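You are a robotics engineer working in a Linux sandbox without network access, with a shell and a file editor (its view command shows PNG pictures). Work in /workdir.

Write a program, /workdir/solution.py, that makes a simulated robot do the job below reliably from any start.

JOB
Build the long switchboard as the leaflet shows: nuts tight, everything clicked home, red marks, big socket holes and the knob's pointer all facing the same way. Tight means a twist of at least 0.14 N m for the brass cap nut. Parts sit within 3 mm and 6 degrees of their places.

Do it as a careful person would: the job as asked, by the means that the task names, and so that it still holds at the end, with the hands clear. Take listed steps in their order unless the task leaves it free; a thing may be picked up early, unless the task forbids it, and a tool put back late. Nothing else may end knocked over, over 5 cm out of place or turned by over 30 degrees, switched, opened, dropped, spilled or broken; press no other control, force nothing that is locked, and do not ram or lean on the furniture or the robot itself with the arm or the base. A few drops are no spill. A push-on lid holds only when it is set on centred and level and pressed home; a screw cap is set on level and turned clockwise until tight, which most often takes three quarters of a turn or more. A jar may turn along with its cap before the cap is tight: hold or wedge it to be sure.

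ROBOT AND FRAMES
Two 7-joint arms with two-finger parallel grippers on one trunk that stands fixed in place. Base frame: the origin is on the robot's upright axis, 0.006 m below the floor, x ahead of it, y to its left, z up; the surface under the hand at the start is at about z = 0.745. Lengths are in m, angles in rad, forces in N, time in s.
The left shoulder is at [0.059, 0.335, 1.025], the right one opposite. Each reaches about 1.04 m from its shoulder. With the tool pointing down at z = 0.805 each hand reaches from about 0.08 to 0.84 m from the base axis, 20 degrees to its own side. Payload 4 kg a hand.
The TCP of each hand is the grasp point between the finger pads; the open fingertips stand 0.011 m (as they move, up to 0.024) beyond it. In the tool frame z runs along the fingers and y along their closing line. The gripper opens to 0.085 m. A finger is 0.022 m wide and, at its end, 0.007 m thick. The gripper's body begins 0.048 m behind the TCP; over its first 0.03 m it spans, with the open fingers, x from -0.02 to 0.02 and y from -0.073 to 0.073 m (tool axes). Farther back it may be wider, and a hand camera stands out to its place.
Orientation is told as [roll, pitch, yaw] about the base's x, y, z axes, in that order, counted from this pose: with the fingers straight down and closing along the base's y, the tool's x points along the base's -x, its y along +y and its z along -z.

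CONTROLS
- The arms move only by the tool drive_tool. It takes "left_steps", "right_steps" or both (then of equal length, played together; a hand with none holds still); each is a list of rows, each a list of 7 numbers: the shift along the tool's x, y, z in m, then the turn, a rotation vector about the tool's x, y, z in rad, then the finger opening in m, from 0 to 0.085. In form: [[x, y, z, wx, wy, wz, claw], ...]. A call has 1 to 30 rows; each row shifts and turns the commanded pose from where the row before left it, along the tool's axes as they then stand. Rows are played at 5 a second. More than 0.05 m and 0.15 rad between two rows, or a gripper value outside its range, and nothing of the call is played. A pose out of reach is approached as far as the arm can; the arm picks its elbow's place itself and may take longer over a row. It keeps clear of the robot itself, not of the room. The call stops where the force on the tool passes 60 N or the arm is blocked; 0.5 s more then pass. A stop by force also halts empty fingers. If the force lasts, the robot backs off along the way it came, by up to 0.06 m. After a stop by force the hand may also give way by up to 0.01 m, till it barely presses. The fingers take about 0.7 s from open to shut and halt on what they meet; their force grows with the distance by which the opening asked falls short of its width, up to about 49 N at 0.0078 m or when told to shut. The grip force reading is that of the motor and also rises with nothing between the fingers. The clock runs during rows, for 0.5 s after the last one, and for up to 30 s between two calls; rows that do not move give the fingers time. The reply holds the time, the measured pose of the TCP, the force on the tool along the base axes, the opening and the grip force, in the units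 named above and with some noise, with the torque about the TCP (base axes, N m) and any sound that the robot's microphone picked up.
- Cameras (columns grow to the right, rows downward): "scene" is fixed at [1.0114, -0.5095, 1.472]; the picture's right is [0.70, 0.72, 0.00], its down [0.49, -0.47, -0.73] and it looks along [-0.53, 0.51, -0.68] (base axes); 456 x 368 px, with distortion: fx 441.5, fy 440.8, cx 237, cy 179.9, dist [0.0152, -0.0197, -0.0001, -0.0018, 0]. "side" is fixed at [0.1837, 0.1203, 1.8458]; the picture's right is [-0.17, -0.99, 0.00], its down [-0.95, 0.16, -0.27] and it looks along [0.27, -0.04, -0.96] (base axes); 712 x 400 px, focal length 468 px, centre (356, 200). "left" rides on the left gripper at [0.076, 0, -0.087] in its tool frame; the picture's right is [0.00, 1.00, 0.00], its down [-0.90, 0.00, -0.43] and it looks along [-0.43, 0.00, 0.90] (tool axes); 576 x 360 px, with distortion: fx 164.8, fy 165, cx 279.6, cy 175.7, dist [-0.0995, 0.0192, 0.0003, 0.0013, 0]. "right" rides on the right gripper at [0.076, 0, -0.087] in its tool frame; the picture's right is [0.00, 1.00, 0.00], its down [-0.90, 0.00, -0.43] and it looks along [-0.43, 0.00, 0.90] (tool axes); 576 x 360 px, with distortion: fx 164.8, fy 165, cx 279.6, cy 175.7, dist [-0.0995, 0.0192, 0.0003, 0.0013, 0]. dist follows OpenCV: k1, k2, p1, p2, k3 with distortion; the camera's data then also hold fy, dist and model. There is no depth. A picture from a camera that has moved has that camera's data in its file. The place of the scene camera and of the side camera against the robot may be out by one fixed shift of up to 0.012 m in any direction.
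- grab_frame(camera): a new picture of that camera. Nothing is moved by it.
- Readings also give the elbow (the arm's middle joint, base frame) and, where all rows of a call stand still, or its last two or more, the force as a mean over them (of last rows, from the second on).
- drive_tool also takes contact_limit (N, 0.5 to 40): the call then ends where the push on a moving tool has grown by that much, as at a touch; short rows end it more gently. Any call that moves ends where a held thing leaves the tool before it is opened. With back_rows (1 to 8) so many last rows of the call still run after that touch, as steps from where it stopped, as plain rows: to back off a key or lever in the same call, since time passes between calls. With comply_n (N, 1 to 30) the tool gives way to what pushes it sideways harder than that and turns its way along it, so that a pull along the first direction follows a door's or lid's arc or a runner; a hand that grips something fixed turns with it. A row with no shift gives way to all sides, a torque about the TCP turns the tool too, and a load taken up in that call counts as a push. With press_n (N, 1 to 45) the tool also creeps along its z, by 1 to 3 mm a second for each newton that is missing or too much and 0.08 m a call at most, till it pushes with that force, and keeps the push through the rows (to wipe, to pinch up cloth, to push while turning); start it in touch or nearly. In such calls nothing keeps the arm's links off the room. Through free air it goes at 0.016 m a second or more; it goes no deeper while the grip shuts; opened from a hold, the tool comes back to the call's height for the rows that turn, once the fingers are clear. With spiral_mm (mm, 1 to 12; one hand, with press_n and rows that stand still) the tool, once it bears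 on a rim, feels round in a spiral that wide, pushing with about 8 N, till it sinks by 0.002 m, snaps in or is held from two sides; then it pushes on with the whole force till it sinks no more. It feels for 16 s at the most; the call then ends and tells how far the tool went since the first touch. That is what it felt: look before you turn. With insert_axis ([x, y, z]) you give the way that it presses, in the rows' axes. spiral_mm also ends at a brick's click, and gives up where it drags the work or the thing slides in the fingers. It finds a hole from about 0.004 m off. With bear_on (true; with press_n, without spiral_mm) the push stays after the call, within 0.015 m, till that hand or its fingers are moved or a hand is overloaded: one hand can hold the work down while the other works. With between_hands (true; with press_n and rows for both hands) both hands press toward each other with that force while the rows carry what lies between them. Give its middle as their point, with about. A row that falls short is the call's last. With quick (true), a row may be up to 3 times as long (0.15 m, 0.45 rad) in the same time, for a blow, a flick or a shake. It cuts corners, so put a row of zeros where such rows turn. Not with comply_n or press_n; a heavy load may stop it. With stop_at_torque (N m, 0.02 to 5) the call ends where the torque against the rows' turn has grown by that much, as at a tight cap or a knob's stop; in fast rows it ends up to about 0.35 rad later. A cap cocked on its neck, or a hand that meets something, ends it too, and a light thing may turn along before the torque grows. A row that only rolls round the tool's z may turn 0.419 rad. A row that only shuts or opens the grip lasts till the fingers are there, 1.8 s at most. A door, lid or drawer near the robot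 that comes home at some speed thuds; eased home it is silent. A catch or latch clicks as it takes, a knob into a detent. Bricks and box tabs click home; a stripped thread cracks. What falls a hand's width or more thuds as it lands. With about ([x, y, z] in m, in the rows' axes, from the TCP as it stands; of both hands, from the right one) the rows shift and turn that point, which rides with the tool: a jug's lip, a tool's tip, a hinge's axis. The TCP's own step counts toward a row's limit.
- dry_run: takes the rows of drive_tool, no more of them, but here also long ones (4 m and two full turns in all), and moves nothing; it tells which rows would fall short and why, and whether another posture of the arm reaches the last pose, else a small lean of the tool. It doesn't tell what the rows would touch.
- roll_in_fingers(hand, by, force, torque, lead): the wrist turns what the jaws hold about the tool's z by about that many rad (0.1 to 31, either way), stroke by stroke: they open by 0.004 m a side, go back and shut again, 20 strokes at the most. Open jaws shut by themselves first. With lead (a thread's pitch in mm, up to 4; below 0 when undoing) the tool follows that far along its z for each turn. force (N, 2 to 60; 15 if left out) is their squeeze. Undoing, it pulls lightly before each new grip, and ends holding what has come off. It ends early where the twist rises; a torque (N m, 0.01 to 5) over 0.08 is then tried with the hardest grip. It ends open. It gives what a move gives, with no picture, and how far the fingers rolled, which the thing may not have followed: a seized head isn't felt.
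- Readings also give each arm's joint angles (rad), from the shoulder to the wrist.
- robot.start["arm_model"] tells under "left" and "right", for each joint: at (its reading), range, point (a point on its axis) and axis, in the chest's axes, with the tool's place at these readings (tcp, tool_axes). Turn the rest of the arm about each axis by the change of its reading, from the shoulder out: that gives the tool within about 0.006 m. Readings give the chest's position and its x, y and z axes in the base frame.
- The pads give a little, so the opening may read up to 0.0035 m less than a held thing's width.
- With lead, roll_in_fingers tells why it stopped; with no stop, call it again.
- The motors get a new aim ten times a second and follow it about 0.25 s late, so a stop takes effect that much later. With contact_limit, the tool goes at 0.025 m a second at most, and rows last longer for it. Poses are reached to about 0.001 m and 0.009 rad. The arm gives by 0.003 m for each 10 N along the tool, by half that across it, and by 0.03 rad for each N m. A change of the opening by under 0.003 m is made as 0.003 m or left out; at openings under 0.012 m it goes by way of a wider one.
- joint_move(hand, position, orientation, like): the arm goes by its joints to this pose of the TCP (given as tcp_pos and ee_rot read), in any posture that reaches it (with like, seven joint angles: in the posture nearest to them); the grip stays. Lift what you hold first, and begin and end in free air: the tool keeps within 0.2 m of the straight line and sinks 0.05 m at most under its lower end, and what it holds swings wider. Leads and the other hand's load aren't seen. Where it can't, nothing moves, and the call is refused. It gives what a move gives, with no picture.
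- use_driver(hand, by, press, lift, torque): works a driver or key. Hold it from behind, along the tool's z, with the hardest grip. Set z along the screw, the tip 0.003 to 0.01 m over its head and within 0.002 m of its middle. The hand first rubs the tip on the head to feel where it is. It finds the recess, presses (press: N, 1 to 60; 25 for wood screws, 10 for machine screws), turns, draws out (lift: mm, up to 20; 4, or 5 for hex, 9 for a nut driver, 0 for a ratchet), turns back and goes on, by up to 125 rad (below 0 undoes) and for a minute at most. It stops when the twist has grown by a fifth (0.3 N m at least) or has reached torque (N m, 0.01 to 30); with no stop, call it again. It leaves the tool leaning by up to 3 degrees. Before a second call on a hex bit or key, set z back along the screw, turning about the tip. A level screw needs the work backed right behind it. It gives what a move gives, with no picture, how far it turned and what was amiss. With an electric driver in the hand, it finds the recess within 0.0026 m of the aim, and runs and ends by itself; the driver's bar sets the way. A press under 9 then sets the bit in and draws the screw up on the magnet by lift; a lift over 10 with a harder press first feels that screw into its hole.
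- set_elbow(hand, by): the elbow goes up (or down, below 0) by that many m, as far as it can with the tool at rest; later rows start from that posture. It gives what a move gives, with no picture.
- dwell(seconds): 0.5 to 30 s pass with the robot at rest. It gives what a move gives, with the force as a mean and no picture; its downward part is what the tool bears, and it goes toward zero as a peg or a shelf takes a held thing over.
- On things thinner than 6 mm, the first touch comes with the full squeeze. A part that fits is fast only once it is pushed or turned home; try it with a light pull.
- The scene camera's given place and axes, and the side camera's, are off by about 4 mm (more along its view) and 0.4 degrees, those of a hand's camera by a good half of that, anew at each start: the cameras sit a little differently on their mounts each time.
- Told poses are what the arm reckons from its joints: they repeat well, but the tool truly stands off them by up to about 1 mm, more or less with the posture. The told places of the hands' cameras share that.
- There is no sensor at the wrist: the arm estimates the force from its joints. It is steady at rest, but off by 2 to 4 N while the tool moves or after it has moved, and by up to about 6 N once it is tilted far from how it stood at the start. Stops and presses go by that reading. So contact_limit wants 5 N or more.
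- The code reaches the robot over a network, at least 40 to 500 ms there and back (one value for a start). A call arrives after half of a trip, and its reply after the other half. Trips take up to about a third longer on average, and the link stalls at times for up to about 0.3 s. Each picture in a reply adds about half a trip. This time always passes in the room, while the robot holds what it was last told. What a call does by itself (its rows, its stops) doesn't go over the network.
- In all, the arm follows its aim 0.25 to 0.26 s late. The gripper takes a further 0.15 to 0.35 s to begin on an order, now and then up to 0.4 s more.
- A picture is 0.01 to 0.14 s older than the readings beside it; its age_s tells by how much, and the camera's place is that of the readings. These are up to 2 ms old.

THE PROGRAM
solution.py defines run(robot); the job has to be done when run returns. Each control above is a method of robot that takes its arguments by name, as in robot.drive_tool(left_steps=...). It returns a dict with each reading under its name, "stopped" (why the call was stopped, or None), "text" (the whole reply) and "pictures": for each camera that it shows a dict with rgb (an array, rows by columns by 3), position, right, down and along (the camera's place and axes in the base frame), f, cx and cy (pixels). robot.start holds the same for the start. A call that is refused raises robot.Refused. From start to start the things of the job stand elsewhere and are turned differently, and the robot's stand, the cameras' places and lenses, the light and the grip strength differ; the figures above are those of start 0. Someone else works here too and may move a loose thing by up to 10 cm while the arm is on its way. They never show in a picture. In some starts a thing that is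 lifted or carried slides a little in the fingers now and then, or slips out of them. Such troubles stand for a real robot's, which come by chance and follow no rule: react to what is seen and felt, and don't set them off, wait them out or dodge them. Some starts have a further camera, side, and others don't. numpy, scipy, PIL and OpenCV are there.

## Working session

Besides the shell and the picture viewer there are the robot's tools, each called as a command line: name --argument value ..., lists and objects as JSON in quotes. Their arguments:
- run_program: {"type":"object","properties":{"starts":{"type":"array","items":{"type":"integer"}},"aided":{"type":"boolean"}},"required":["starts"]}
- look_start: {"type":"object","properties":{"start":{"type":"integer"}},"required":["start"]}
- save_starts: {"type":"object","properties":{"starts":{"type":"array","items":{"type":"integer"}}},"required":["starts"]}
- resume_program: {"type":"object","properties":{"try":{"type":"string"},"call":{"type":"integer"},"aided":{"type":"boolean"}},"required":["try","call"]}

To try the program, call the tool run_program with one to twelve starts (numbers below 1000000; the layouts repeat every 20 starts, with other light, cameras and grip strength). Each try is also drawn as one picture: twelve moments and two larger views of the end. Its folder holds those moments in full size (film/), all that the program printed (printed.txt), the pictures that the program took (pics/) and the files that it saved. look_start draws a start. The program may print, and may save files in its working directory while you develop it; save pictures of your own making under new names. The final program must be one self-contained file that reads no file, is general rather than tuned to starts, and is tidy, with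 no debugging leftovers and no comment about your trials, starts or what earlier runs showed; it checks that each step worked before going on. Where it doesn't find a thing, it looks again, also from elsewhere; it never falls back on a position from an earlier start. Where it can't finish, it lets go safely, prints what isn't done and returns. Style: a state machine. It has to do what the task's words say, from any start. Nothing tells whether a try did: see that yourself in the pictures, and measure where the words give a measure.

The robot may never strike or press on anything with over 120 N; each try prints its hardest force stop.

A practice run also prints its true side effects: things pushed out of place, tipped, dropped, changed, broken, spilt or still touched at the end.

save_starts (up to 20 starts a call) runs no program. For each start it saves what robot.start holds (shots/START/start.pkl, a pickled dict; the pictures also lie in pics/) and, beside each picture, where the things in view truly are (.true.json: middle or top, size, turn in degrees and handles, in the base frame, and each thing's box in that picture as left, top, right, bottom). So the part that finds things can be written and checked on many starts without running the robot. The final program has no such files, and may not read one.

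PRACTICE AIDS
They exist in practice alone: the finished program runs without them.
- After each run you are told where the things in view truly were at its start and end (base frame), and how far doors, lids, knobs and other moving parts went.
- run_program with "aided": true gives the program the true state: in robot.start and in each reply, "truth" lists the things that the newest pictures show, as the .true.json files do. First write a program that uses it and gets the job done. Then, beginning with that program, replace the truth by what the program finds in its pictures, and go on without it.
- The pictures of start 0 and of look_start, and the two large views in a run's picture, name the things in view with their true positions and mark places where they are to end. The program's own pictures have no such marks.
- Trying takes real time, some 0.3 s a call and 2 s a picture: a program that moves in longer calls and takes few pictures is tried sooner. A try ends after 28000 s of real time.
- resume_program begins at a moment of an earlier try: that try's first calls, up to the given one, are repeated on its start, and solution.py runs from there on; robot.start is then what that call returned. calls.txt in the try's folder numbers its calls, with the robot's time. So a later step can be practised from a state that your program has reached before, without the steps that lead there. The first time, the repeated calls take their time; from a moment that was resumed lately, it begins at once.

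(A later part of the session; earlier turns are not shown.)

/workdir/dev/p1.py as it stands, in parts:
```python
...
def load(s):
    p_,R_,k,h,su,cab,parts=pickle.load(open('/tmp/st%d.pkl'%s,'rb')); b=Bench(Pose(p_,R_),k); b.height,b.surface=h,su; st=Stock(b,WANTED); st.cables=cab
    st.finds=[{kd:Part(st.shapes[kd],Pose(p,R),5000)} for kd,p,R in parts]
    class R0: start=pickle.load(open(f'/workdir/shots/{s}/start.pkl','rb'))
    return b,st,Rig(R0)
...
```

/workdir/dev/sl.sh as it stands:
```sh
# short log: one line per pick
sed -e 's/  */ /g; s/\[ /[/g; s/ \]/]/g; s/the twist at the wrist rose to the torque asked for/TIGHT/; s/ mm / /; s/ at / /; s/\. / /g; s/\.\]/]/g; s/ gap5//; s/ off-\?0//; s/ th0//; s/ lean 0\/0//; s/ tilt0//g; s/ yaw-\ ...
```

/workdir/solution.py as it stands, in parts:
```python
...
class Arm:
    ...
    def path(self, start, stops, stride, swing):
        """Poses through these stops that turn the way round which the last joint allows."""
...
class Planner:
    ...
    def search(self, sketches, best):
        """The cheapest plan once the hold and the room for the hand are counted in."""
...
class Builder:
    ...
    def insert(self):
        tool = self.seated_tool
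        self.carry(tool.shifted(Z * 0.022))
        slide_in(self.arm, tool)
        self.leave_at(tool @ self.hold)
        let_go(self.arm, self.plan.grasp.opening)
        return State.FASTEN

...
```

run_program --starts '[1,3,4,5,7,8,9,10,13,19]' --aided true

```text
start 1: the program ran to its end; ended at 1457 s after 742 calls; force stops 0; side effects: none; picture: runs/020_start1/film.png
truly, at the start (base frame, m): long cover plate middle [0.44, 0.041, 0.768], turned -85.0 degrees; brass cap nut middle [0.412, -0.316, 0.76], turned 81.0 degrees; brass cap nut middle [0.491, -0.239, 0.76], turned -96.0 degrees; clip-in socket middle [0.565, -0.171, 0.765], turned -85.0 degrees; clip-in socket middle [0.665, -0.258, 0.759], turned 28.0 degrees; clip-in switch middle [0.511, 0.423, 0.767], turned -85.0 degrees; clip-in switch middle [0.611, 0.34, 0.754], turned 166.0 degrees; clip-in switch middle [0.523, 0.364, 0.766], turned -165.0 degrees; clip-in switch middle [0.525, 0.267, 0.767], turned -85.0 degrees; clip-in switch middle [0.328, 0.128, 0.754], turned 177.0 degrees; fuse holder middle [0.465, 0.299, 0.764], turned -164.0 degrees; pilot lamp module middle [0.313, 0.394, 0.754], turned 114.0 degrees; fan speed module middle [0.579, -0.318, 0.772], turned -85.0 degrees; fuse carrier middle [0.456, -0.174, 0.76], turned 172.0 degrees; fan speed knob middle [0.672, -0.35, 0.75], turned -30.0 degrees; long varnished back box middle [0.545, 0.051, 0.782], turned -85.0 degrees
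truly, at the end (base frame, m): long cover plate middle [0.546, 0.051, 0.799], turned -85.0 degrees; brass cap nut middle [0.56, -0.105, 0.807], turned 168.0 degrees; brass cap nut middle [0.531, 0.208, 0.807], turned 30.0 degrees; clip-in socket middle [0.543, 0.083, 0.795], turned -85.0 degrees; clip-in socket middle [0.551, -0.003, 0.795], turned -85.0 degrees; clip-in switch middle [0.548, 0.029, 0.796], turned -85.0 degrees; clip-in switch middle [0.538, 0.137, 0.796], turned -85.0 degrees; clip-in switch middle [0.553, -0.036, 0.796], turned -85.0 degrees; clip-in switch middle [0.546, 0.051, 0.796], turned -85.0 degrees; clip-in switch middle [0.54, 0.116, 0.796], turned -85.0 degrees; fuse holder middle [0.534, 0.181, 0.795], turned 95.0 degrees; pilot lamp module middle [0.536, 0.159, 0.796], turned 95.0 degrees; fan speed module middle [0.556, -0.068, 0.801], turned -85.0 degrees; fuse carrier middle [0.534, 0.181, 0.805], turned -84.0 degrees; fan speed knob middle [0.556, -0.068, 0.813], turned -87.0 degrees; yellow link plug middle [0.558, 0.57, 0.747], turned 115.0 degrees
switch at +90 mm, PICK: the fingers met something on their way in
The switchboard is built.

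start 3: the program ran to its end; ended at 1660 s after 883 calls; force stops 0; side effects: none; picture: runs/020_start3/film.png
truly, at the start (base frame, m): long cover plate middle [0.393, 0.05, 0.771], turned -88.0 degrees; brass cap nut middle [0.302, -0.331, 0.752], turned 56.0 degrees; brass cap nut middle [0.365, -0.302, 0.763], turned -136.0 degrees; clip-in socket middle [0.504, -0.166, 0.768], turned -88.0 degrees; clip-in socket middle [0.587, -0.341, 0.761], turned 104.0 degrees; clip-in switch middle [0.485, 0.421, 0.769], turned -88.0 degrees; clip-in switch middle [0.528, 0.386, 0.768], turned -109.0 degrees; clip-in switch middle [0.578, 0.296, 0.754], turned 27.0 degrees; clip-in switch middle [0.49, 0.267, 0.769], turned -88.0 degrees; clip-in switch middle [0.565, 0.483, 0.756], turned -14.0 degrees; fuse holder middle [0.504, 0.513, 0.755], turned -166.0 degrees; pilot lamp module middle [0.297, 0.22, 0.756], turned 162.0 degrees; fan speed module middle [0.416, -0.368, 0.761], turned -2.0 degrees; fuse carrier middle [0.29, -0.034, 0.752], turned 144.0 degrees; fan speed knob middle [0.421, -0.3, 0.764], turned -63.0 degrees; long varnished back box middle [0.497, 0.053, 0.784], turned -88.0 degrees
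truly, at the end (base frame, m): long cover plate middle [0.497, 0.054, 0.801], turned -88.0 degrees; brass cap nut middle [0.493, 0.209, 0.809], turned -136.0 degrees; brass cap nut middle [0.503, -0.101, 0.809], turned -103.0 degrees; clip-in socket middle [0.496, 0.086, 0.797], turned -89.0 degrees; clip-in socket middle [0.499, 0.001, 0.797], turned -88.0 degrees; clip-in switch middle [0.497, 0.054, 0.798], turned -88.0 degrees; clip-in switch middle [0.498, 0.033, 0.798], turned -88.0 degrees; clip-in switch middle [0.5, -0.032, 0.798], turned -88.0 degrees; clip-in switch middle [0.495, 0.119, 0.798], turned -88.0 degrees; clip-in switch middle [0.495, 0.14, 0.798], turned -88.0 degrees; fuse holder middle [0.493, 0.183, 0.797], turned 92.0 degrees; pilot lamp module middle [0.494, 0.161, 0.798], turned -89.0 degrees; fan speed module middle [0.501, -0.064, 0.803], turned -88.0 degrees; fuse carrier middle [0.493, 0.183, 0.807], turned -88.0 degrees; fan speed knob middle [0.501, -0.064, 0.815], turned -86.0 degrees; yellow link plug middle [0.466, 0.594, 0.75], turned 102.0 degrees
socket at -34 mm, ALIGN: it slipped out of the fingers
knob at +124 mm, LOCATE: stopped in row 13 (right hand): the arm was blocked (upper arm on something outside); the commanded pose is now the measured one
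knob at +124 mm, LOCATE: stopped in row 2 (right hand): the arm was blocked (upper arm on something outside); the commanded pose is now the measured one
carrier at -135 mm, LOCATE: stopped in row 5 (right hand): the arm was blocked; the commanded pose is now the measured one
carrier at -135 mm, LOCATE: stopped in row 2 (right hand): the arm was blocked; the commanded pose is now the measured one
carrier at -135 mm, LOCATE: stopped in row 2 (right hand): the arm was blocked; the commanded pose is now the measured one
carrier at -135 mm, LOCATE: stopped in row 2 (right hand): the arm was blocked; the commanded pose is now the measured one
The switchboard is built.

start 4: the program ran to its end; ended at 1657 s after 905 calls; force stops 0; side effects: none; picture: runs/020_start4/film.png
truly, at the start (base frame, m): long cover plate middle [0.455, 0.02, 0.767], turned -94.0 degrees; brass cap nut middle [0.626, -0.321, 0.748], turned -107.0 degrees; brass cap nut middle [0.35, -0.227, 0.748], turned 144.0 degrees; clip-in socket middle [0.546, -0.209, 0.764], turned -94.0 degrees; clip-in socket middle [0.342, -0.293, 0.751], turned -92.0 degrees; clip-in switch middle [0.653, 0.306, 0.752], turned -174.0 degrees; clip-in switch middle [0.662, 0.217, 0.75], turned 148.0 degrees; clip-in switch middle [0.579, 0.283, 0.766], turned -94.0 degrees; clip-in switch middle [0.575, 0.231, 0.766], turned -94.0 degrees; clip-in switch middle [0.443, 0.307, 0.765], turned -168.0 degrees; fuse holder middle [0.503, 0.44, 0.751], turned -79.0 degrees; pilot lamp module middle [0.433, 0.464, 0.752], turned -147.0 degrees; fan speed module middle [0.492, -0.342, 0.769], turned -36.0 degrees; fuse carrier middle [0.353, -0.162, 0.748], turned 172.0 degrees; fan speed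 knob middle [0.635, -0.235, 0.749], turned -130.0 degrees; long varnished back box middle [0.561, 0.013, 0.781], turned -94.0 degrees
truly, at the end (base frame, m): long cover plate middle [0.561, 0.012, 0.798], turned -94.0 degrees; brass cap nut middle [0.572, 0.169, 0.806], turned 130.0 degrees; brass cap nut middle [0.551, -0.145, 0.806], turned -35.0 degrees; clip-in socket middle [0.564, 0.045, 0.794], turned -94.0 degrees; clip-in socket middle [0.558, -0.043, 0.794], turned -94.0 degrees; clip-in switch middle [0.567, 0.099, 0.795], turned -93.0 degrees; clip-in switch middle [0.556, -0.075, 0.795], turned -94.0 degrees; clip-in switch middle [0.561, 0.012, 0.795], turned -94.0 degrees; clip-in switch middle [0.566, 0.077, 0.795], turned -94.0 degrees; clip-in switch middle [0.56, -0.01, 0.795], turned -93.0 degrees; fuse holder middle [0.57, 0.143, 0.794], turned 86.0 degrees; pilot lamp module middle [0.569, 0.121, 0.795], turned 86.0 degrees; fan speed module middle [0.554, -0.108, 0.8], turned -94.0 degrees; fuse carrier middle [0.57, 0.143, 0.804], turned -94.0 degrees; fan speed knob middle [0.554, -0.108, 0.812], turned -96.0 degrees; yellow link plug middle [0.514, -0.493, 0.746], turned 90.0 degrees
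switch at +90 mm, SET_DOWN: stopped in row 10 (right hand): the arm was blocked (upper arm on something outside); the commanded pose is now the measured one
switch at +90 mm, SET_DOWN: stopped in row 10 (right hand): the arm was blocked (upper arm on something outside); the commanded pose is now the measured one
switch at +90 mm, SET_DOWN: stopped in row 10 (right hand): the arm was blocked (upper arm on something outside); the commanded pose is now the measured one
switch at +90 mm, SET_DOWN: stopped in row 10 (right hand): the arm was blocked (upper arm on something outside); the commanded pose is now the measured one
switch at +90 mm, SET_DOWN: stopped in row 2 (right hand): the arm was blocked; the commanded pose is now the measured one
The switchboard is built.

start 5: the program ran to its end; ended at 1689 s after 936 calls; force stops 0; side effects: none; picture: runs/020_start5/film.png
truly, at the start (base frame, m): long cover plate middle [0.465, 0.073, 0.775], turned -89.0 degrees; brass cap nut middle [0.671, -0.202, 0.755], turned -59.0 degrees; brass cap nut middle [0.574, -0.231, 0.767], turned 4.0 degrees; clip-in socket middle [0.623, -0.143, 0.771], turned -105.0 degrees; clip-in socket middle [0.628, -0.345, 0.759], turned 102.0 degrees; clip-in switch middle [0.563, 0.446, 0.773], turned -89.0 degrees; clip-in switch middle [0.564, 0.395, 0.773], turned 91.0 degrees; clip-in switch middle [0.645, 0.446, 0.76], turned -151.0 degrees; clip-in switch middle [0.619, 0.348, 0.771], turned -119.0 degrees; clip-in switch middle [0.42, 0.379, 0.771], turned -3.0 degrees; fuse holder middle [0.343, 0.222, 0.759], turned 2.0 degrees; pilot lamp module middle [0.452, 0.53, 0.76], turned 11.0 degrees; fan speed module middle [0.452, -0.324, 0.776],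 turned -27.0 degrees; fuse carrier middle [0.398, -0.149, 0.767], turned -131.0 degrees; fan speed knob middle [0.381, -0.193, 0.761], turned 83.0 degrees; switchboard kit board middle [0.512, 0.074, 0.763], turned -89.0 degrees
truly, at the end (base frame, m): long cover plate middle [0.571, 0.077, 0.805], turned -89.0 degrees; brass cap nut middle [0.574, -0.08, 0.813], turned -22.0 degrees; brass cap nut middle [0.568, 0.232, 0.813], turned 95.0 degrees; clip-in socket middle [0.572, 0.023, 0.801], turned -89.0 degrees; clip-in socket middle [0.571, 0.109, 0.801], turned -89.0 degrees; clip-in switch middle [0.571, 0.077, 0.802], turned -89.0 degrees; clip-in switch middle [0.57, 0.142, 0.802], turned -89.0 degrees; clip-in switch middle [0.572, 0.055, 0.802], turned -89.0 degrees; clip-in switch middle [0.573, -0.01, 0.802], turned -89.0 degrees; clip-in switch middle [0.57, 0.163, 0.802], turned -89.0 degrees; fuse holder middle [0.569, 0.206, 0.801], turned -89.0 degrees; pilot lamp module middle [0.569, 0.185, 0.802], turned -89.0 degrees; fan speed module middle [0.574, -0.042, 0.807], turned -89.0 degrees; fuse carrier middle [0.569, 0.206, 0.811], turned 91.0 degrees; fan speed knob middle [0.573, -0.042, 0.821], turned -90.0 degrees; yellow link plug middle [0.555, 0.583, 0.754], turned 118.0 degrees
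switch at +22 mm, PICK: the fingers closed to 0 mm instead of 53 mm
holder at -135 mm, PICK: the fingers met something on their way in
holder at -135 mm, LOCATE: stopped in row 7 (right hand): the arm was blocked (upper arm on something outside); the commanded pose is now the measured one
holder at -135 mm, LOCATE: stopped in row 2 (right hand): the arm was blocked (upper arm on something outside); the commanded pose is now the measured one
holder at -135 mm, LOCATE: stopped in row 3 (right hand): the arm was blocked (upper arm on something outside); the commanded pose is now the measured one
holder at -135 mm, LOCATE: stopped in row 3 (right hand): the arm was blocked (upper arm on something outside); the commanded pose is now the measured one
holder at -135 mm, LOCATE: stopped in row 2 (right hand): the arm was blocked (upper arm on something outside); the commanded pose is now the measured one
carrier at -135 mm, LOCATE: stopped in row 8 (right hand): the arm was blocked (upper arm on something outside); the commanded pose is now the measured one
carrier at -135 mm, LOCATE: stopped in row 3 (right hand): the arm was blocked (upper arm on something outside); the commanded pose is now the measured one
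The switchboard is built.

start 7: the program ran to its end; ended at 1678 s after 803 calls; force stops 0; side effects: none; picture: runs/020_start7/film.png
truly, at the start (base frame, m): long cover plate middle [0.516, 0.003, 0.768], turned -84.0 degrees; brass cap nut middle [0.485, -0.327, 0.759], turned 103.0 degrees; brass cap nut middle [0.453, -0.354, 0.748], turned 19.0 degrees; clip-in socket middle [0.651, -0.213, 0.765], turned -84.0 degrees; clip-in socket middle [0.742, -0.232, 0.751], turned 29.0 degrees; clip-in switch middle [0.582, 0.4, 0.766], turned -84.0 degrees; clip-in switch middle [0.675, 0.411, 0.752], turned 39.0 degrees; clip-in switch middle [0.594, 0.293, 0.766], turned -84.0 degrees; clip-in switch middle [0.697, 0.252, 0.75], turned -171.0 degrees; clip-in switch middle [0.415, 0.076, 0.752], turned 154.0 degrees; fuse holder middle [0.622, 0.481, 0.751], turned -121.0 degrees; pilot lamp module middle [0.436, 0.405, 0.765], turned -98.0 degrees; fan speed module middle [0.727, -0.421, 0.762], turned 87.0 degrees; fuse carrier middle [0.413, 0.005, 0.748], turned 20.0 degrees; fan speed knob middle [0.613, -0.402, 0.76], turned 116.0 degrees; long varnished back box middle [0.625, 0.016, 0.782], turned -84.0 degrees
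truly, at the end (base frame, m): long cover plate middle [0.627, 0.016, 0.799], turned -83.0 degrees; brass cap nut middle [0.608, 0.177, 0.807], turned 94.0 degrees; brass cap nut middle [0.645, -0.146, 0.807], turned -35.0 degrees; clip-in socket middle [0.623, 0.049, 0.795], turned -83.0 degrees; clip-in socket middle [0.633, -0.04, 0.795], turned -83.0 degrees; clip-in switch middle [0.627, 0.016, 0.797], turned -83.0 degrees; clip-in switch middle [0.617, 0.105, 0.797], turned -83.0 degrees; clip-in switch middle [0.619, 0.083, 0.797], turned -83.0 degrees; clip-in switch middle [0.637, -0.074, 0.797], turned -83.0 degrees; clip-in switch middle [0.63, -0.007, 0.797], turned -83.0 degrees; fuse holder middle [0.612, 0.15, 0.795], turned 97.0 degrees; pilot lamp module middle [0.614, 0.127, 0.797], turned -84.0 degrees; fan speed module middle [0.641, -0.108, 0.801], turned -84.0 degrees; fuse carrier middle [0.612, 0.15, 0.806], turned 97.0 degrees; fan speed knob middle [0.641, -0.108, 0.814], turned -82.0 degrees; yellow link plug middle [0.554, 0.603, 0.746], turned 88.0 degrees
nut at +163 mm, PICK: the fingers closed to 0 mm instead of 19 mm
The switchboard is built.

start 8: the program ran to its end; ended at 1982 s after 996 calls; force stops 0; side effects: none; picture: runs/020_start8/film.png
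truly, at the start (base frame, m): long cover plate middle [0.614, -0.009, 0.763], turned -83.0 degrees; brass cap nut middle [0.675, -0.379, 0.755], turned -179.0 degrees; brass cap nut middle [0.697, -0.324, 0.755], turned 43.0 degrees; clip-in socket middle [0.746, -0.218, 0.761], turned -83.0 degrees; clip-in socket middle [0.853, -0.356, 0.747], turned 60.0 degrees; clip-in switch middle [0.765, 0.315, 0.749], turned 96.0 degrees; clip-in switch middle [0.682, 0.324, 0.762], turned 97.0 degrees; clip-in switch middle [0.75, 0.237, 0.76], turned 137.0 degrees; clip-in switch middle [0.763, 0.386, 0.749], turned -177.0 degrees; clip-in switch middle [0.481, 0.417, 0.746], turned -100.0 degrees; fuse holder middle [0.499, 0.206, 0.747], turned -2.0 degrees; pilot lamp module middle [0.617, 0.298, 0.761], turned 25.0 degrees; fan speed module middle [0.763, -0.365, 0.767], turned -83.0 degrees; fuse carrier middle [0.708, -0.43, 0.744], turned -39.0 degrees; fan speed knob middle [0.591, -0.388, 0.756], turned -84.0 degrees; switchboard kit board middle [0.661, -0.003, 0.752], turned -83.0 degrees
truly, at the end (base frame, m): long cover plate middle [0.721, 0.004, 0.794], turned -83.0 degrees; brass cap nut middle [0.739, -0.152, 0.802], turned -172.0 degrees; brass cap nut middle [0.702, 0.161, 0.802], turned 140.0 degrees; clip-in socket middle [0.717, 0.036, 0.79], turned -83.0 degrees; clip-in socket middle [0.727, -0.05, 0.79], turned -83.0 degrees; clip-in switch middle [0.721, 0.004, 0.791], turned -83.0 degrees; clip-in switch middle [0.713, 0.069, 0.791], turned -83.0 degrees; clip-in switch middle [0.724, -0.018, 0.791], turned -83.0 degrees; clip-in switch middle [0.711, 0.09, 0.791], turned -83.0 degrees; clip-in switch middle [0.731, -0.083, 0.791],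 turned -83.0 degrees; fuse holder middle [0.706, 0.134, 0.79], turned 96.0 degrees; pilot lamp module middle [0.708, 0.112, 0.791], turned 98.0 degrees; fan speed module middle [0.735, -0.115, 0.796], turned -83.0 degrees; fuse carrier middle [0.706, 0.134, 0.801], turned -84.0 degrees; fan speed knob middle [0.735, -0.115, 0.808], turned -82.0 degrees; yellow link plug middle [0.696, 0.575, 0.742], turned 138.0 degrees
carrier at -135 mm, FASTEN: a pose was out of reach
Not done: carrier at -135 mm.

start 9: the program ran to its end; ended at 1420 s after 781 calls; force stops 0; side effects: none; picture: runs/020_start9/film.png
truly, at the start (base frame, m): long cover plate middle [0.371, 0.102, 0.763], turned -85.0 degrees; brass cap nut middle [0.394, -0.148, 0.755], turned 42.0 degrees; brass cap nut middle [0.565, -0.302, 0.755], turned 37.0 degrees; clip-in socket middle [0.503, -0.118, 0.76], turned -85.0 degrees; clip-in socket middle [0.598, -0.184, 0.747], turned -153.0 degrees; clip-in switch middle [0.541, 0.503, 0.748], turned 166.0 degrees; clip-in switch middle [0.577, 0.373, 0.748], turned 177.0 degrees; clip-in switch middle [0.45, 0.443, 0.762], turned -106.0 degrees; clip-in switch middle [0.46, 0.339, 0.762], turned -85.0 degrees; clip-in switch middle [0.43, 0.554, 0.748], turned 52.0 degrees; fuse holder middle [0.288, 0.369, 0.759], turned -62.0 degrees; pilot lamp module middle [0.26, 0.253, 0.748], turned 180.0 degrees; fan speed module middle [0.374, -0.301, 0.765], turned 9.0 degrees; fuse carrier middle [0.291, -0.125, 0.743], turned -153.0 degrees; fan speed knob middle [0.44, -0.176, 0.756], turned -72.0 degrees; long varnished back box middle [0.481, 0.113, 0.778], turned -85.0 degrees
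truly, at the end (base frame, m): long cover plate middle [0.481, 0.113, 0.795], turned -84.0 degrees; brass cap nut middle [0.466, 0.276, 0.803], turned -52.0 degrees; brass cap nut middle [0.498, -0.05, 0.803], turned -138.0 degrees; clip-in socket middle [0.487, 0.056, 0.791], turned -84.0 degrees; clip-in socket middle [0.478, 0.147, 0.791], turned -84.0 degrees; clip-in switch middle [0.472, 0.203, 0.793], turned -84.0 degrees; clip-in switch middle [0.49, 0.022, 0.793], turned -84.0 degrees; clip-in switch middle [0.483, 0.09, 0.793], turned -84.0 degrees; clip-in switch middle [0.474, 0.181, 0.793], turned -84.0 degrees; clip-in switch middle [0.481, 0.113, 0.793], turned -84.0 degrees; fuse holder middle [0.468, 0.248, 0.791], turned 96.0 degrees; pilot lamp module middle [0.47, 0.226, 0.793], turned -85.0 degrees; fan speed module middle [0.493, -0.012, 0.798], turned -84.0 degrees; fuse carrier middle [0.468, 0.248, 0.802], turned -84.0 degrees; fan speed knob middle [0.493, -0.012, 0.81], turned -85.0 degrees; yellow link plug middle [0.432, 0.613, 0.741], turned 131.0 degrees
switch at -90 mm, LOCATE: a pose was out of reach
The switchboard is built.

start 10: the program ran to its end; ended at 2513 s after 1355 calls; force stops 1, the hardest at 60 N; side effects: none; picture: runs/020_start10/film.png
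truly, at the start (base frame, m): long cover plate middle [0.609, 0.005, 0.761], turned -84.0 degrees; brass cap nut middle [0.614, -0.32, 0.753], turned -50.0 degrees; brass cap nut middle [0.543, -0.364, 0.741], turned -165.0 degrees; clip-in socket middle [0.739, -0.21, 0.758], turned -84.0 degrees; clip-in socket middle [0.841, -0.346, 0.745], turned 35.0 degrees; clip-in switch middle [0.772, 0.363, 0.754], turned 95.0 degrees; clip-in switch middle [0.683, 0.364, 0.759], turned 99.0 degrees; clip-in switch middle [0.775, 0.225, 0.746], turned -158.0 degrees; clip-in switch middle [0.692, 0.271, 0.759], turned -105.0 degrees; clip-in switch middle [0.581, 0.327, 0.759], turned -41.0 degrees; fuse holder middle [0.671, 0.472, 0.745], turned -11.0 degrees; pilot lamp module middle [0.754, 0.445, 0.746], turned 76.0 degrees; fan speed module middle [0.753, -0.36, 0.764], turned -84.0 degrees; fuse carrier middle [0.515, -0.009, 0.741], turned 158.0 degrees; fan speed knob middle [0.653, -0.399, 0.754], turned 71.0 degrees; switchboard kit board middle [0.657, 0.009, 0.749], turned -84.0 degrees
truly, at the end (base frame, m): long cover plate middle [0.72, 0.019, 0.792], turned -85.0 degrees; brass cap nut middle [0.735, -0.141, 0.8], turned -114.0 degrees; brass cap nut middle [0.704, 0.178, 0.8], turned 154.0 degrees; clip-in socket middle [0.725, -0.036, 0.788], turned -85.0 degrees; clip-in socket middle [0.717, 0.052, 0.788], turned -85.0 degrees; clip-in switch middle [0.622, -0.295, 0.755], turned 65.0 degrees; clip-in switch middle [0.711, 0.108, 0.789], turned -85.0 degrees; clip-in switch middle [0.722, -0.003, 0.789], turned -85.0 degrees; clip-in switch middle [0.72, 0.019, 0.789], turned -85.0 degrees; clip-in switch middle [0.713, 0.086, 0.789], turned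 -84.0 degrees; fuse holder middle [0.707, 0.152, 0.788], turned -85.0 degrees; pilot lamp module middle [0.709, 0.13, 0.789], turned -85.0 degrees; fan speed module middle [0.731, -0.102, 0.794], turned -85.0 degrees; fuse carrier middle [0.707, 0.152, 0.798], turned 95.0 degrees; fan speed knob middle [0.731, -0.102, 0.807], turned -80.0 degrees; yellow link plug middle [0.673, 0.569, 0.739], turned 137.0 degrees
socket at -34 mm, PICK: the fingers closed to 0 mm instead of 54 mm
switch at +0 mm, PICK: the part did not come free
switch at +0 mm, PICK: the part did not come free
switch at +90 mm, PICK: the fingers met something on their way in
lamp at -112 mm, INSERT: it did not enter its seat
lamp at -112 mm, INSERT: it did not enter its seat
lamp at -112 mm, INSERT: it did not enter its seat
Not done: switch at +90 mm.

start 13: the program ran to its end; ended at 1491 s after 732 calls; force stops 0; side effects: none; picture: runs/020_start13/film.png
truly, at the start (base frame, m): long cover plate middle [0.468, -0.116, 0.775], turned -97.0 degrees; brass cap nut middle [0.624, -0.455, 0.757], turned 12.0 degrees; brass cap nut middle [0.48, -0.394, 0.767], turned 67.0 degrees; clip-in socket middle [0.547, -0.349, 0.772], turned -97.0 degrees; clip-in socket middle [0.328, -0.478, 0.759], turned 77.0 degrees; clip-in switch middle [0.716, 0.224, 0.76], turned -93.0 degrees; clip-in switch middle [0.611, 0.19, 0.774], turned 83.0 degrees; clip-in switch middle [0.605, 0.138, 0.774], turned -97.0 degrees; clip-in switch middle [0.677, 0.06, 0.76], turned 12.0 degrees; clip-in switch middle [0.56, 0.313, 0.76], turned -82.0 degrees; fuse holder middle [0.459, 0.334, 0.759], turned -61.0 degrees; pilot lamp module middle [0.397, 0.128, 0.758], turned 17.0 degrees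; fan speed module middle [0.621, -0.397, 0.765], turned -98.0 degrees; fuse carrier middle [0.351, -0.204, 0.756], turned -28.0 degrees; fan speed knob middle [0.434, -0.486, 0.768], turned 111.0 degrees; long varnished back box middle [0.573, -0.129, 0.789], turned -97.0 degrees
truly, at the end (base frame, m): long cover plate middle [0.574, -0.129, 0.805], turned -97.0 degrees; brass cap nut middle [0.592, 0.026, 0.813], turned 89.0 degrees; brass cap nut middle [0.556, -0.285, 0.813], turned -56.0 degrees; clip-in socket middle [0.567, -0.183, 0.801], turned -97.0 degrees; clip-in socket middle [0.577, -0.097, 0.801], turned -97.0 degrees; clip-in switch middle [0.581, -0.064, 0.803], turned -96.0 degrees; clip-in switch middle [0.564, -0.215, 0.803], turned -96.0 degrees; clip-in switch middle [0.571, -0.151, 0.803], turned -97.0 degrees; clip-in switch middle [0.574, -0.129, 0.803], turned -97.0 degrees; clip-in switch middle [0.584, -0.043, 0.803], turned -97.0 degrees; fuse holder middle [0.589, 0.0, 0.801], turned -97.0 degrees; pilot lamp module middle [0.586, -0.021, 0.803], turned 84.0 degrees; fan speed module middle [0.56, -0.248, 0.808], turned -97.0 degrees; fuse carrier middle [0.589, 0.0, 0.811], turned 83.0 degrees; fan speed knob middle [0.56, -0.248, 0.82], turned -97.0 degrees; yellow link plug middle [0.481, -0.658, 0.754], turned 34.0 degrees
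The switchboard is built.

start 19: the program ran to its end; ended at 2226 s after 1104 calls; force stops 0; side effects: none; picture: runs/020_start19/film.png
truly, at the start (base frame, m): long cover plate middle [0.481, -0.033, 0.769], turned -86.0 degrees; brass cap nut middle [0.406, -0.29, 0.749], turned 14.0 degrees; brass cap nut middle [0.493, -0.408, 0.761], turned 98.0 degrees; clip-in socket middle [0.607, -0.253, 0.766], turned -86.0 degrees; clip-in socket middle [0.612, -0.328, 0.766], turned 94.0 degrees; clip-in switch middle [0.563, 0.278, 0.763], turned -174.0 degrees; clip-in switch middle [0.663, 0.311, 0.754], turned 36.0 degrees; clip-in switch middle [0.661, 0.177, 0.751], turned 4.0 degrees; clip-in switch middle [0.573, 0.199, 0.768], turned -86.0 degrees; clip-in switch middle [0.639, 0.438, 0.754], turned -121.0 degrees; fuse holder middle [0.374, 0.172, 0.759], turned 74.0 degrees; pilot lamp module middle [0.472, 0.423, 0.752], turned 94.0 degrees; fan speed module middle [0.695, -0.283, 0.765], turned -134.0 degrees; fuse carrier middle [0.416, -0.086, 0.761], turned -75.0 degrees; fan speed knob middle [0.495, -0.321, 0.762], turned -12.0 degrees; switchboard kit board middle [0.53, -0.029, 0.757], turned -86.0 degrees
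truly, at the end (base frame, m): long cover plate middle [0.591, -0.024, 0.8], turned -86.0 degrees; brass cap nut middle [0.579, 0.137, 0.809], turned 72.0 degrees; brass cap nut middle [0.603, -0.185, 0.809], turned 149.0 degrees; clip-in socket middle [0.588, 0.01, 0.797], turned -86.0 degrees; clip-in socket middle [0.595, -0.079, 0.797], turned -86.0 degrees; clip-in switch middle [0.592, -0.046, 0.798], turned -86.0 degrees; clip-in switch middle [0.584, 0.066, 0.798], turned -86.0 degrees; clip-in switch middle [0.591, -0.024, 0.798], turned -85.0 degrees; clip-in switch middle [0.586, 0.043, 0.798], turned -86.0 degrees; clip-in switch middle [0.598, -0.113, 0.798], turned -86.0 degrees; fuse holder middle [0.581, 0.11, 0.797], turned 94.0 degrees; pilot lamp module middle [0.582, 0.088, 0.798], turned -86.0 degrees; fan speed module middle [0.6, -0.146, 0.803], turned -86.0 degrees; fuse carrier middle [0.581, 0.11, 0.807], turned 94.0 degrees; fan speed knob middle [0.6, -0.146, 0.816], turned -86.0 degrees; yellow link plug middle [0.543, 0.506, 0.747], turned 119.0 degrees
switch at +0 mm, PICK: the fingers closed to 0 mm instead of 33 mm
switch at +0 mm, INSERT: it did not enter its seat
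switch at +0 mm, INSERT: it did not enter its seat
holder at -135 mm, PICK: stopped in row 4 (right hand): the arm was blocked (upper arm on something outside); the commanded pose is now the measured one
holder at -135 mm, PICK: the fingers met something on their way in
The switchboard is built.
```

```bash
cd /workdir
for s in 3 4 5 19; do grep -B1 -m1 'blocked' runs/020_start$s/calls.log | sed 's/  */ /g' | cut -c1-230; done; grep -B2 -A1 '60 N\|passed' runs/020_start10/calls.log | sed 's/  */ /g' | cut -c1-260; for s in 1 3 4 5 7 8 9 10 13 19; do echo -n "s$s "; sh dev/sl.sh 020_start$s | grep 'knob.*FIT' | cut -c1-250; done
```

```text
765 1470.7 drive r 3 [505.1 -63.4 855.3] [-0.3 -0.1 91.9] w 0.0851 F [0.5, 1.2, -1.3] q [0.548, 0.681, 0.017, 1.529, -0.012, 0.929, -2.065] 
766 1475.1 drive r 13 {'quick': True} [ 329.4 -370.6 856.8] [ 0.5 -0.6 -105.7] w 0.0851 F [0.5, -1.6, 0.5] q [-1.098, 0.845, -1.529, 2.307, 1.023, 1.091, 0.241] stopped in row 13 (right hand): the arm was blocked (upper arm on som
518 1107.9 drive r 2 [ 421.1 -266.2 801.1] [ 0.7 -32.6 -92.9] w 0.0533 F [0.9, 1.9, -0.2] q [0.117, 0.869, -0.681, 1.89, 0.976, 1.258, 0.136] 
519 1111.1 drive r 10 [ 421.6 -277.4 800.9] [ 0.6 27.3 -93. ] w 0.0533 F [-0.1, -0.4, 0.0] q [-0.963, 1.009, -1.134, 2.112, 0.761, 0.597, 0.949] stopped in row 10 (right hand): the arm was blocked (upper arm on something outside);
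663 1271.0 drive r 4 [425.7 58.1 905.3] [ 0.5 45.6 -148.5] w 0.0627 F [1.6, -0.5, -2.6] q [0.298, 0.716, -1.014, 2.196, 1.988, 0.951, -2.138] 
664 1274.5 drive r 9 {'quick': True} [ 409.6 -300.4 943. ] [ -5.6 16.5 -168.1] w 0.0852 F [0.3, -1.4, -2.9] q [-1.168, 0.728, -1.717, 2.18, 0.918, 0.939, -0.773] stopped in row 7 (right hand): the arm was blocked (upper arm on som
819 1749.5 drive r 3 [ 534.7 -377.5 819.9] [ 0. -0.1 -145.4] w 0.0645 F [-0.5, -1.1, -0.6] q [-0.724, 1.018, -1.154, 1.686, 1.016, 1.157, -0.119] 
820 1752.1 drive r 4 {'quick': True} [ 503.1 -399.1 818.3] [ 0.5 38.3 -145.3] w 0.0645 F [1.4, 0.7, -0.9] q [-1.344, 1.225, -1.34, 2.208, 1.658, 0.543, -0.358] stopped in row 4 (right hand): the arm was blocked (upper arm on somet
1183 2239.9 drive l 2 [711.9 133.4 831.1] [-0.1 0. 95.5] w 0.0356 F [1.0, -1.4, -1.0] q [0.159, 1.143, -0.469, 0.696, 0.435, 1.365, 1.016] 
1184 2241.9 drive l 8 {'contact_limit': 6.0} [711.9 133.9 821.7] [ 0. 0. 95.6] w 0.036 F [1.3, -0.8, 1.0] q [0.157, 1.152, -0.466, 0.709, 0.435, 1.346, 1.012] stopped in row 6 (left hand): the force on the tool changed by as much as was asked; the commanded po
1185 2243.9 drive l 5 {'press_n': 25} [713. 133.4 822.2] [-0.3 0.2 95.5] w 0.0332 F [0.9, -1.3, 3.1] q [0.157, 1.148, -0.463, 0.714, 0.433, 1.337, 1.014] stopped in row 5 (left hand): the force on the tool passed its limit at 60 N (the readings are from after 
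1186 2245.6 drive l 5 {'press_n': 35} [714.5 133.5 820.4] [-0.2 0.3 95.5] w 0.0348 F [-6.8, 1.4, 31.5] q [0.159, 1.159, -0.461, 0.696, 0.429, 1.344, 1.019] snap 
s1 @643 1324s knob +124 [428 92 -49] sc779 r FIT c1 w25 d4 <[-0.4 -1.6 -0.9] yaw2>|hold <[0.8 -1 0] yaw2>|in 0.3|touch 0.8|snap 25
s3 @771 1492s knob +124 [367 -92 -36] sc663 r FIT c1 w24 d4 <[0.3 0.5 -0.7] yaw-2>|hold <[0.1 -0.4 -0.7] yaw-3>|in 10.8 s0.7|touch 1.6|snap 25
s4 @774 1490s knob +124 [251 93 -50] sc814 r FIT c1 w25 d4 th8 lean 7/8 <[-0.3 -0.4 -0.9] yaw1>|hold <[-0.4 -0.4 -0.5] yaw2>|in 0.4|touch 0.8|snap 25
s5 @816 1516s knob +124 [359 -90 -37] sc619 r FIT c2 w25 d4 <[-0.4 -0.8 -0.8] yaw1>|hold <[-0.4 -0.1 -1] yaw1>|in 12.0 s2.2|touch 3.1|touch 2.1|touch 1.7|!! LOCATE @860 the arm was blocked (upper arm on something outside)
s7 @699 1513s knob +124 [415 -59 -37] sc692 r FIT c1 w26 d4 <[0.7 0.4 -0.6]>|hold <[-0 -0.9 -1.4]>|in 0.7|touch 1.5|snap 25
s8 @761 1659s knob +124 [389 -180 -38] sc713 r FIT c1 w25 d4 th8 lean 7/8 <[0 -1.1 -0.2] yaw-2>|hold <[-0.5 -0.5 -0.6] yaw-2>|in 0.5|touch 1.9|snap 35
s9 @656 1270s knob +124 [283 -68 -38] sc698 r FIT c1 w26 d4 <[0.4 -0.6 -1]>|hold <[-0.2 -0.6 -0.5]>|in 1.3|touch 1.4|snap 25
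s10 @1227 2323s knob +124 [410 -106 -36] sc635 r FIT c3 w25 d4 th8 lean 7/7 <[0 0.9 -0.8] yaw-4>|hold <[-0.7 1.6 -1.2] yaw-4 tilt1>|in 13.4 s3.0|touch 4.6|snap 35
s13 @627 1337s knob +124 [385 -100 -38] sc668 r FIT c0 w25 d4 <[-0.5 -0.2 -1.2] yaw1>|hold <[-0.2 -0.3 -0.5] yaw0 tilt1>|in 10.6 s0.7|touch 0.6|snap 25
s19 @1003 2079s knob +124 [292 -118 -37] sc705 r FIT c1 w25 d4 <[-0.4 -0.5 -0.9]>|hold <[0.3 0.1 -0.5]>|in 1.5|touch 1.8|snap 35
```

View /workdir/runs/020_start5/film.png

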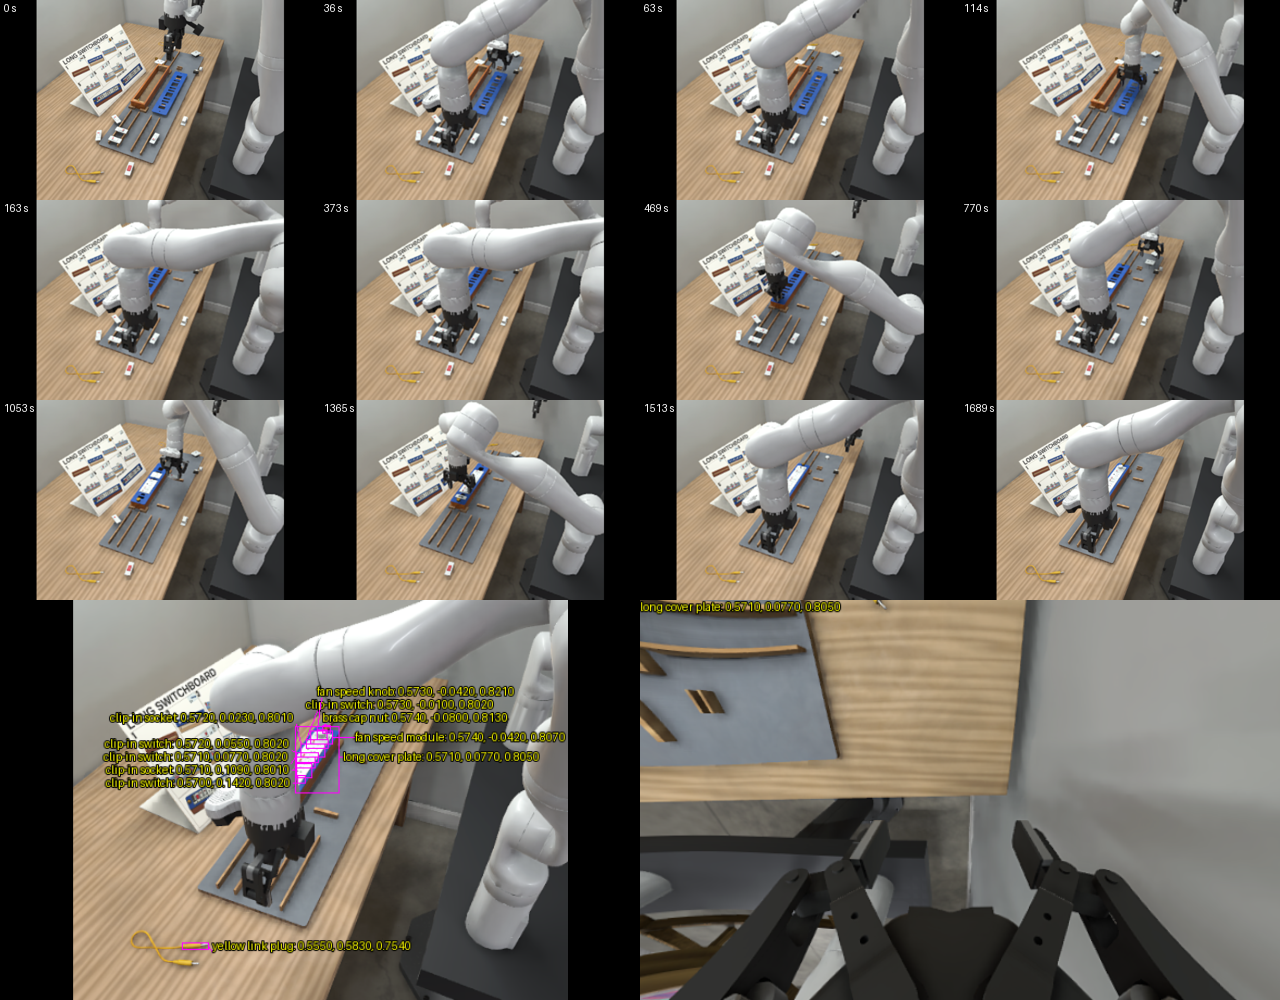

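```bash
cd /workdir && cat > dev/kin.py <<'E'
import re,numpy as np,pickle,glob
from scipy.spatial.transform import Rotation as Ro
np.set_printoptions(precision=3,suppress=True,linewidth=200)
def fk(m,q):
    P=np.array(m['point']+[m['tcp']],float); A=np.array(m['axis'],float)
    for i in range(7):
        R=Ro.from_rotvec(A[i]*(q[i]-m['at'][i])).as_matrix(); P[i+1:]=(P[i+1:]-P[i])@R.T+P[i]; A[i+1:]=A[i+1:]@R.T
    return P+[0,0,1.025]
def calls(run,h):
    st=pickle.load(open(f'/workdir/runs/{run}/start.pkl','rb')); m=st['arm_model']['left' if h=='l' else 'right']
    for l in open(f'/workdir/runs/{run}/calls.log'):
        if l.split()[3]==h:
            q=eval(re.search(r' q (\[.*?\])',l)[1]); yield int(l.split()[0]),np.array(q),fk(m,q),l
E
cat > /tmp/q.py <<'E'
import sys; sys.path.insert(0,'/workdir/dev')
from kin import *
for s in (1,3,4,5,7,8,9,10,13,19):
    C=list(calls(f'020_start{s}','r')); E=np.array([c[2][3] for c in C]); L=np.array([c[2][3] for c in calls(f'020_start{s}','l')])
    print(s,'R elbow',E.min(0),E.max(0)[1].round(2),'L',L.min(0),L.max(0)[1].round(2),'wrist y',min(c[2][5][1] for c in C).round(2),'blocked at',[c[2][3] for c in C if 'blocked' in c[3]][:2])
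for n,q,P,l in list(calls('020_start4','r')):
    if 495<n<545: print(n,q[:5],'E',P[3],'W',P[5],'blocked' in l)
E
python /tmp/q.py; grep -n "set_elbow" -r runs/*/solution.py | head -3
```

```text
1 R elbow [ 0.069 -0.525  1.158] 0.03 L [0.108 0.052 1.222] 0.63 wrist y -0.52 blocked at []
3 R elbow [ 0.038 -0.623  1.17 ] 0.05 L [-0.062 -0.005  1.036] 0.72 wrist y -0.52 blocked at [array([ 0.191, -0.612,  1.309]), array([ 0.169, -0.612,  1.318])]
4 R elbow [ 0.029 -0.632  1.173] 0.02 L [ 0.104 -0.015  1.188] 0.55 wrist y -0.52 blocked at [array([ 0.254, -0.625,  1.254]), array([ 0.251, -0.62 ,  1.263])]
5 R elbow [ 0.102 -0.599  1.099] 0.02 L [0.087 0.035 1.141] 0.62 wrist y -0.52 blocked at [array([ 0.156, -0.588,  1.343]), array([ 0.137, -0.586,  1.35 ])]
7 R elbow [ 0.09  -0.502  1.147] -0.01 L [0.106 0.013 1.158] 0.56 wrist y -0.52 blocked at []
8 R elbow [ 0.116 -0.497  1.143] -0.02 L [0.103 0.039 1.058] 0.69 wrist y -0.52 blocked at []
9 R elbow [ 0.053 -0.575  1.154] 0.05 L [-0.033 -0.088  0.864] 0.31 wrist y -0.52 blocked at []
10 R elbow [ 0.103 -0.597  1.113] -0.07 L [0.122 0.042 1.146] 0.54 wrist y -0.6 blocked at []
13 R elbow [ 0.044 -0.698  1.166] 0.0 L [ 0.134 -0.027  1.083] 0.71 wrist y -0.58 blocked at []
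19 R elbow [ 0.081 -0.726  1.136] 0.01 L [ 0.114 -0.007  1.071] 0.54 wrist y -0.53 blocked at [array([ 0.138, -0.716,  1.173]), array([ 0.152, -0.725,  1.138])]
496 [ 0.164  0.955 -0.653  1.843  0.997] E [ 0.398 -0.281  1.271] W [ 0.434 -0.083  1.029] False
497 [ 0.157  0.949 -0.654  1.85   0.998] E [ 0.397 -0.283  1.273] W [ 0.433 -0.086  1.031] False
498 [ 0.175  0.918 -0.675  1.815  0.953] E [ 0.388 -0.279  1.284] W [ 0.434 -0.072  1.052] False
499 [ 0.159  0.846 -0.703  1.805  0.901] E [ 0.369 -0.287  1.307] W [ 0.433 -0.072  1.087] False
500 [ 0.159  0.846 -0.702  1.805  0.901] E [ 0.369 -0.287  1.307] W [ 0.433 -0.072  1.087] False
501 [ 0.222  0.611 -0.33   1.82   0.279] E [ 0.295 -0.283  1.371] W [ 0.457 -0.139  1.143] False
502 [ 0.227  0.625 -0.323  1.829  0.286] E [ 0.3   -0.28   1.367] W [ 0.457 -0.139  1.135] False
504 [ 0.141  0.354 -0.353  2.395  0.284] E [ 0.203 -0.315  1.42 ] W [ 0.297 -0.221  1.135] False
505 [ 0.166  0.379 -0.332  2.4    0.304] E [ 0.213 -0.31   1.417] W [ 0.297 -0.22   1.128] False
507 [-0.134  0.539 -0.347  2.061  0.311] E [ 0.271 -0.364  1.387] W [ 0.429 -0.284  1.127] False
508 [-0.133  0.538 -0.347  2.061  0.312] E [ 0.271 -0.364  1.387] W [ 0.429 -0.284  1.128] False
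511 [-0.133  0.539 -0.347  2.061  0.312] E [ 0.271 -0.364  1.387] W [ 0.429 -0.284  1.127] False
512 [ 0.14   0.845 -0.696  1.855  0.932] E [ 0.37  -0.293  1.307] W [ 0.426 -0.085  1.079] False
513 [ 0.14   0.887 -0.693  1.862  0.969] E [ 0.381 -0.292  1.294] W [ 0.427 -0.086  1.061] False
514 [ 0.127  0.925 -0.656  1.899  1.023] E [ 0.392 -0.294  1.281] W [ 0.426 -0.102  1.035] False
515 [ 0.129  0.92  -0.66   1.895  1.018] E [ 0.39  -0.294  1.283] W [ 0.426 -0.1    1.038] False
516 [ 0.131  0.92  -0.66   1.897  1.018] E [ 0.39  -0.293  1.283] W [ 0.425 -0.099  1.038] False
517 [ 0.122  0.887 -0.674  1.894  0.991] E [ 0.382 -0.297  1.294] W [ 0.425 -0.1    1.053] False
518 [ 0.117  0.869 -0.681  1.89   0.976] E [ 0.377 -0.3    1.3  ] W [ 0.426 -0.1    1.062] False
519 [-0.963  1.009 -1.134  2.112  0.761] E [ 0.254 -0.625  1.254] W [ 0.411 -0.419  1.076] True
520 [-0.963  1.009 -1.134  2.112  0.763] E [ 0.254 -0.625  1.254] W [ 0.411 -0.419  1.076] False
521 [ 0.161  0.841 -0.602  1.887  0.932] E [ 0.368 -0.286  1.308] W [ 0.428 -0.1    1.062] False
522 [ 0.169  0.862 -0.59   1.899  0.955] E [ 0.374 -0.283  1.302] W [ 0.425 -0.101  1.051] False
523 [ 0.182  0.888 -0.574  1.901  0.972] E [ 0.38  -0.278  1.293] W [ 0.425 -0.1    1.038] False
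524 [ 0.182  0.89  -0.574  1.901  0.974] E [ 0.381 -0.277  1.293] W [ 0.425 -0.1    1.037] False
525 [ 0.195  0.855 -0.597  1.871  0.927] E [ 0.37  -0.275  1.304] W [ 0.425 -0.087  1.058] False
526 [ 0.185  0.81  -0.614  1.862  0.892] E [ 0.358 -0.281  1.318] W [ 0.425 -0.086  1.08 ] False
527 [ 0.185  0.812 -0.614  1.862  0.892] E [ 0.359 -0.281  1.317] W [ 0.425 -0.086  1.079] False
528 [-0.902  0.616 -0.944  2.271  0.862] E [ 0.202 -0.522  1.371] W [ 0.354 -0.394  1.128] False
529 [-0.899  0.616 -0.942  2.272  0.864] E [ 0.202 -0.522  1.371] W [ 0.354 -0.394  1.127] False
531 [-0.588  0.871 -0.897  1.712  0.805] E [ 0.321 -0.513  1.3  ] W [ 0.531 -0.356  1.127] False
532 [-0.59   0.869 -0.897  1.712  0.805] E [ 0.32  -0.513  1.3  ] W [ 0.531 -0.357  1.127] False
534 [-0.59   0.869 -0.897  1.712  0.805] E [ 0.32  -0.513  1.3  ] W [ 0.531 -0.357  1.127] False
535 [-0.443  0.7   -0.906  2.077  0.815] E [ 0.298 -0.452  1.35 ] W [ 0.417 -0.264  1.127] False
536 [-0.442  0.703 -0.908  2.072  0.813] E [ 0.299 -0.452  1.349] W [ 0.419 -0.264  1.128] False
539 [-0.442  0.703 -0.908  2.072  0.813] E [ 0.299 -0.452  1.349] W [ 0.419 -0.264  1.128] False
540 [ 0.213  0.799 -0.571  1.861  0.871] E [ 0.354 -0.273  1.321] W [ 0.425 -0.085  1.079] False
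541 [ 0.227  0.84  -0.55   1.869  0.899] E [ 0.365 -0.266  1.308] W [ 0.425 -0.085  1.058] False
542 [ 0.201  0.881 -0.536  1.906  0.96 ] E [ 0.377 -0.272  1.295] W [ 0.425 -0.102  1.035] False
543 [ 0.201  0.876 -0.539  1.902  0.956] E [ 0.376 -0.272  1.297] W [ 0.425 -0.101  1.038] False
544 [ 0.201  0.876 -0.539  1.902  0.956] E [ 0.376 -0.272  1.297] W [ 0.425 -0.101  1.038] False
runs/007_start0/solution.py:133:            r=x.upd(robot.set_elbow(hand=h,by=0.1)); log('elbow',r['time_s'],robot.start[h+'_joint angles'],r[h+'_joint angles'])
runs/007_start1/solution.py:133:            r=x.upd(robot.set_elbow(hand=h,by=0.1)); log('elbow',r['time_s'],robot.start[h+'_joint angles'],r[h+'_joint angles'])
runs/007_start10/solution.py:133:            r=x.upd(robot.set_elbow(hand=h,by=0.1)); log('elbow',r['time_s'],robot.start[h+'_joint angles'],r[h+'_joint angles'])
```

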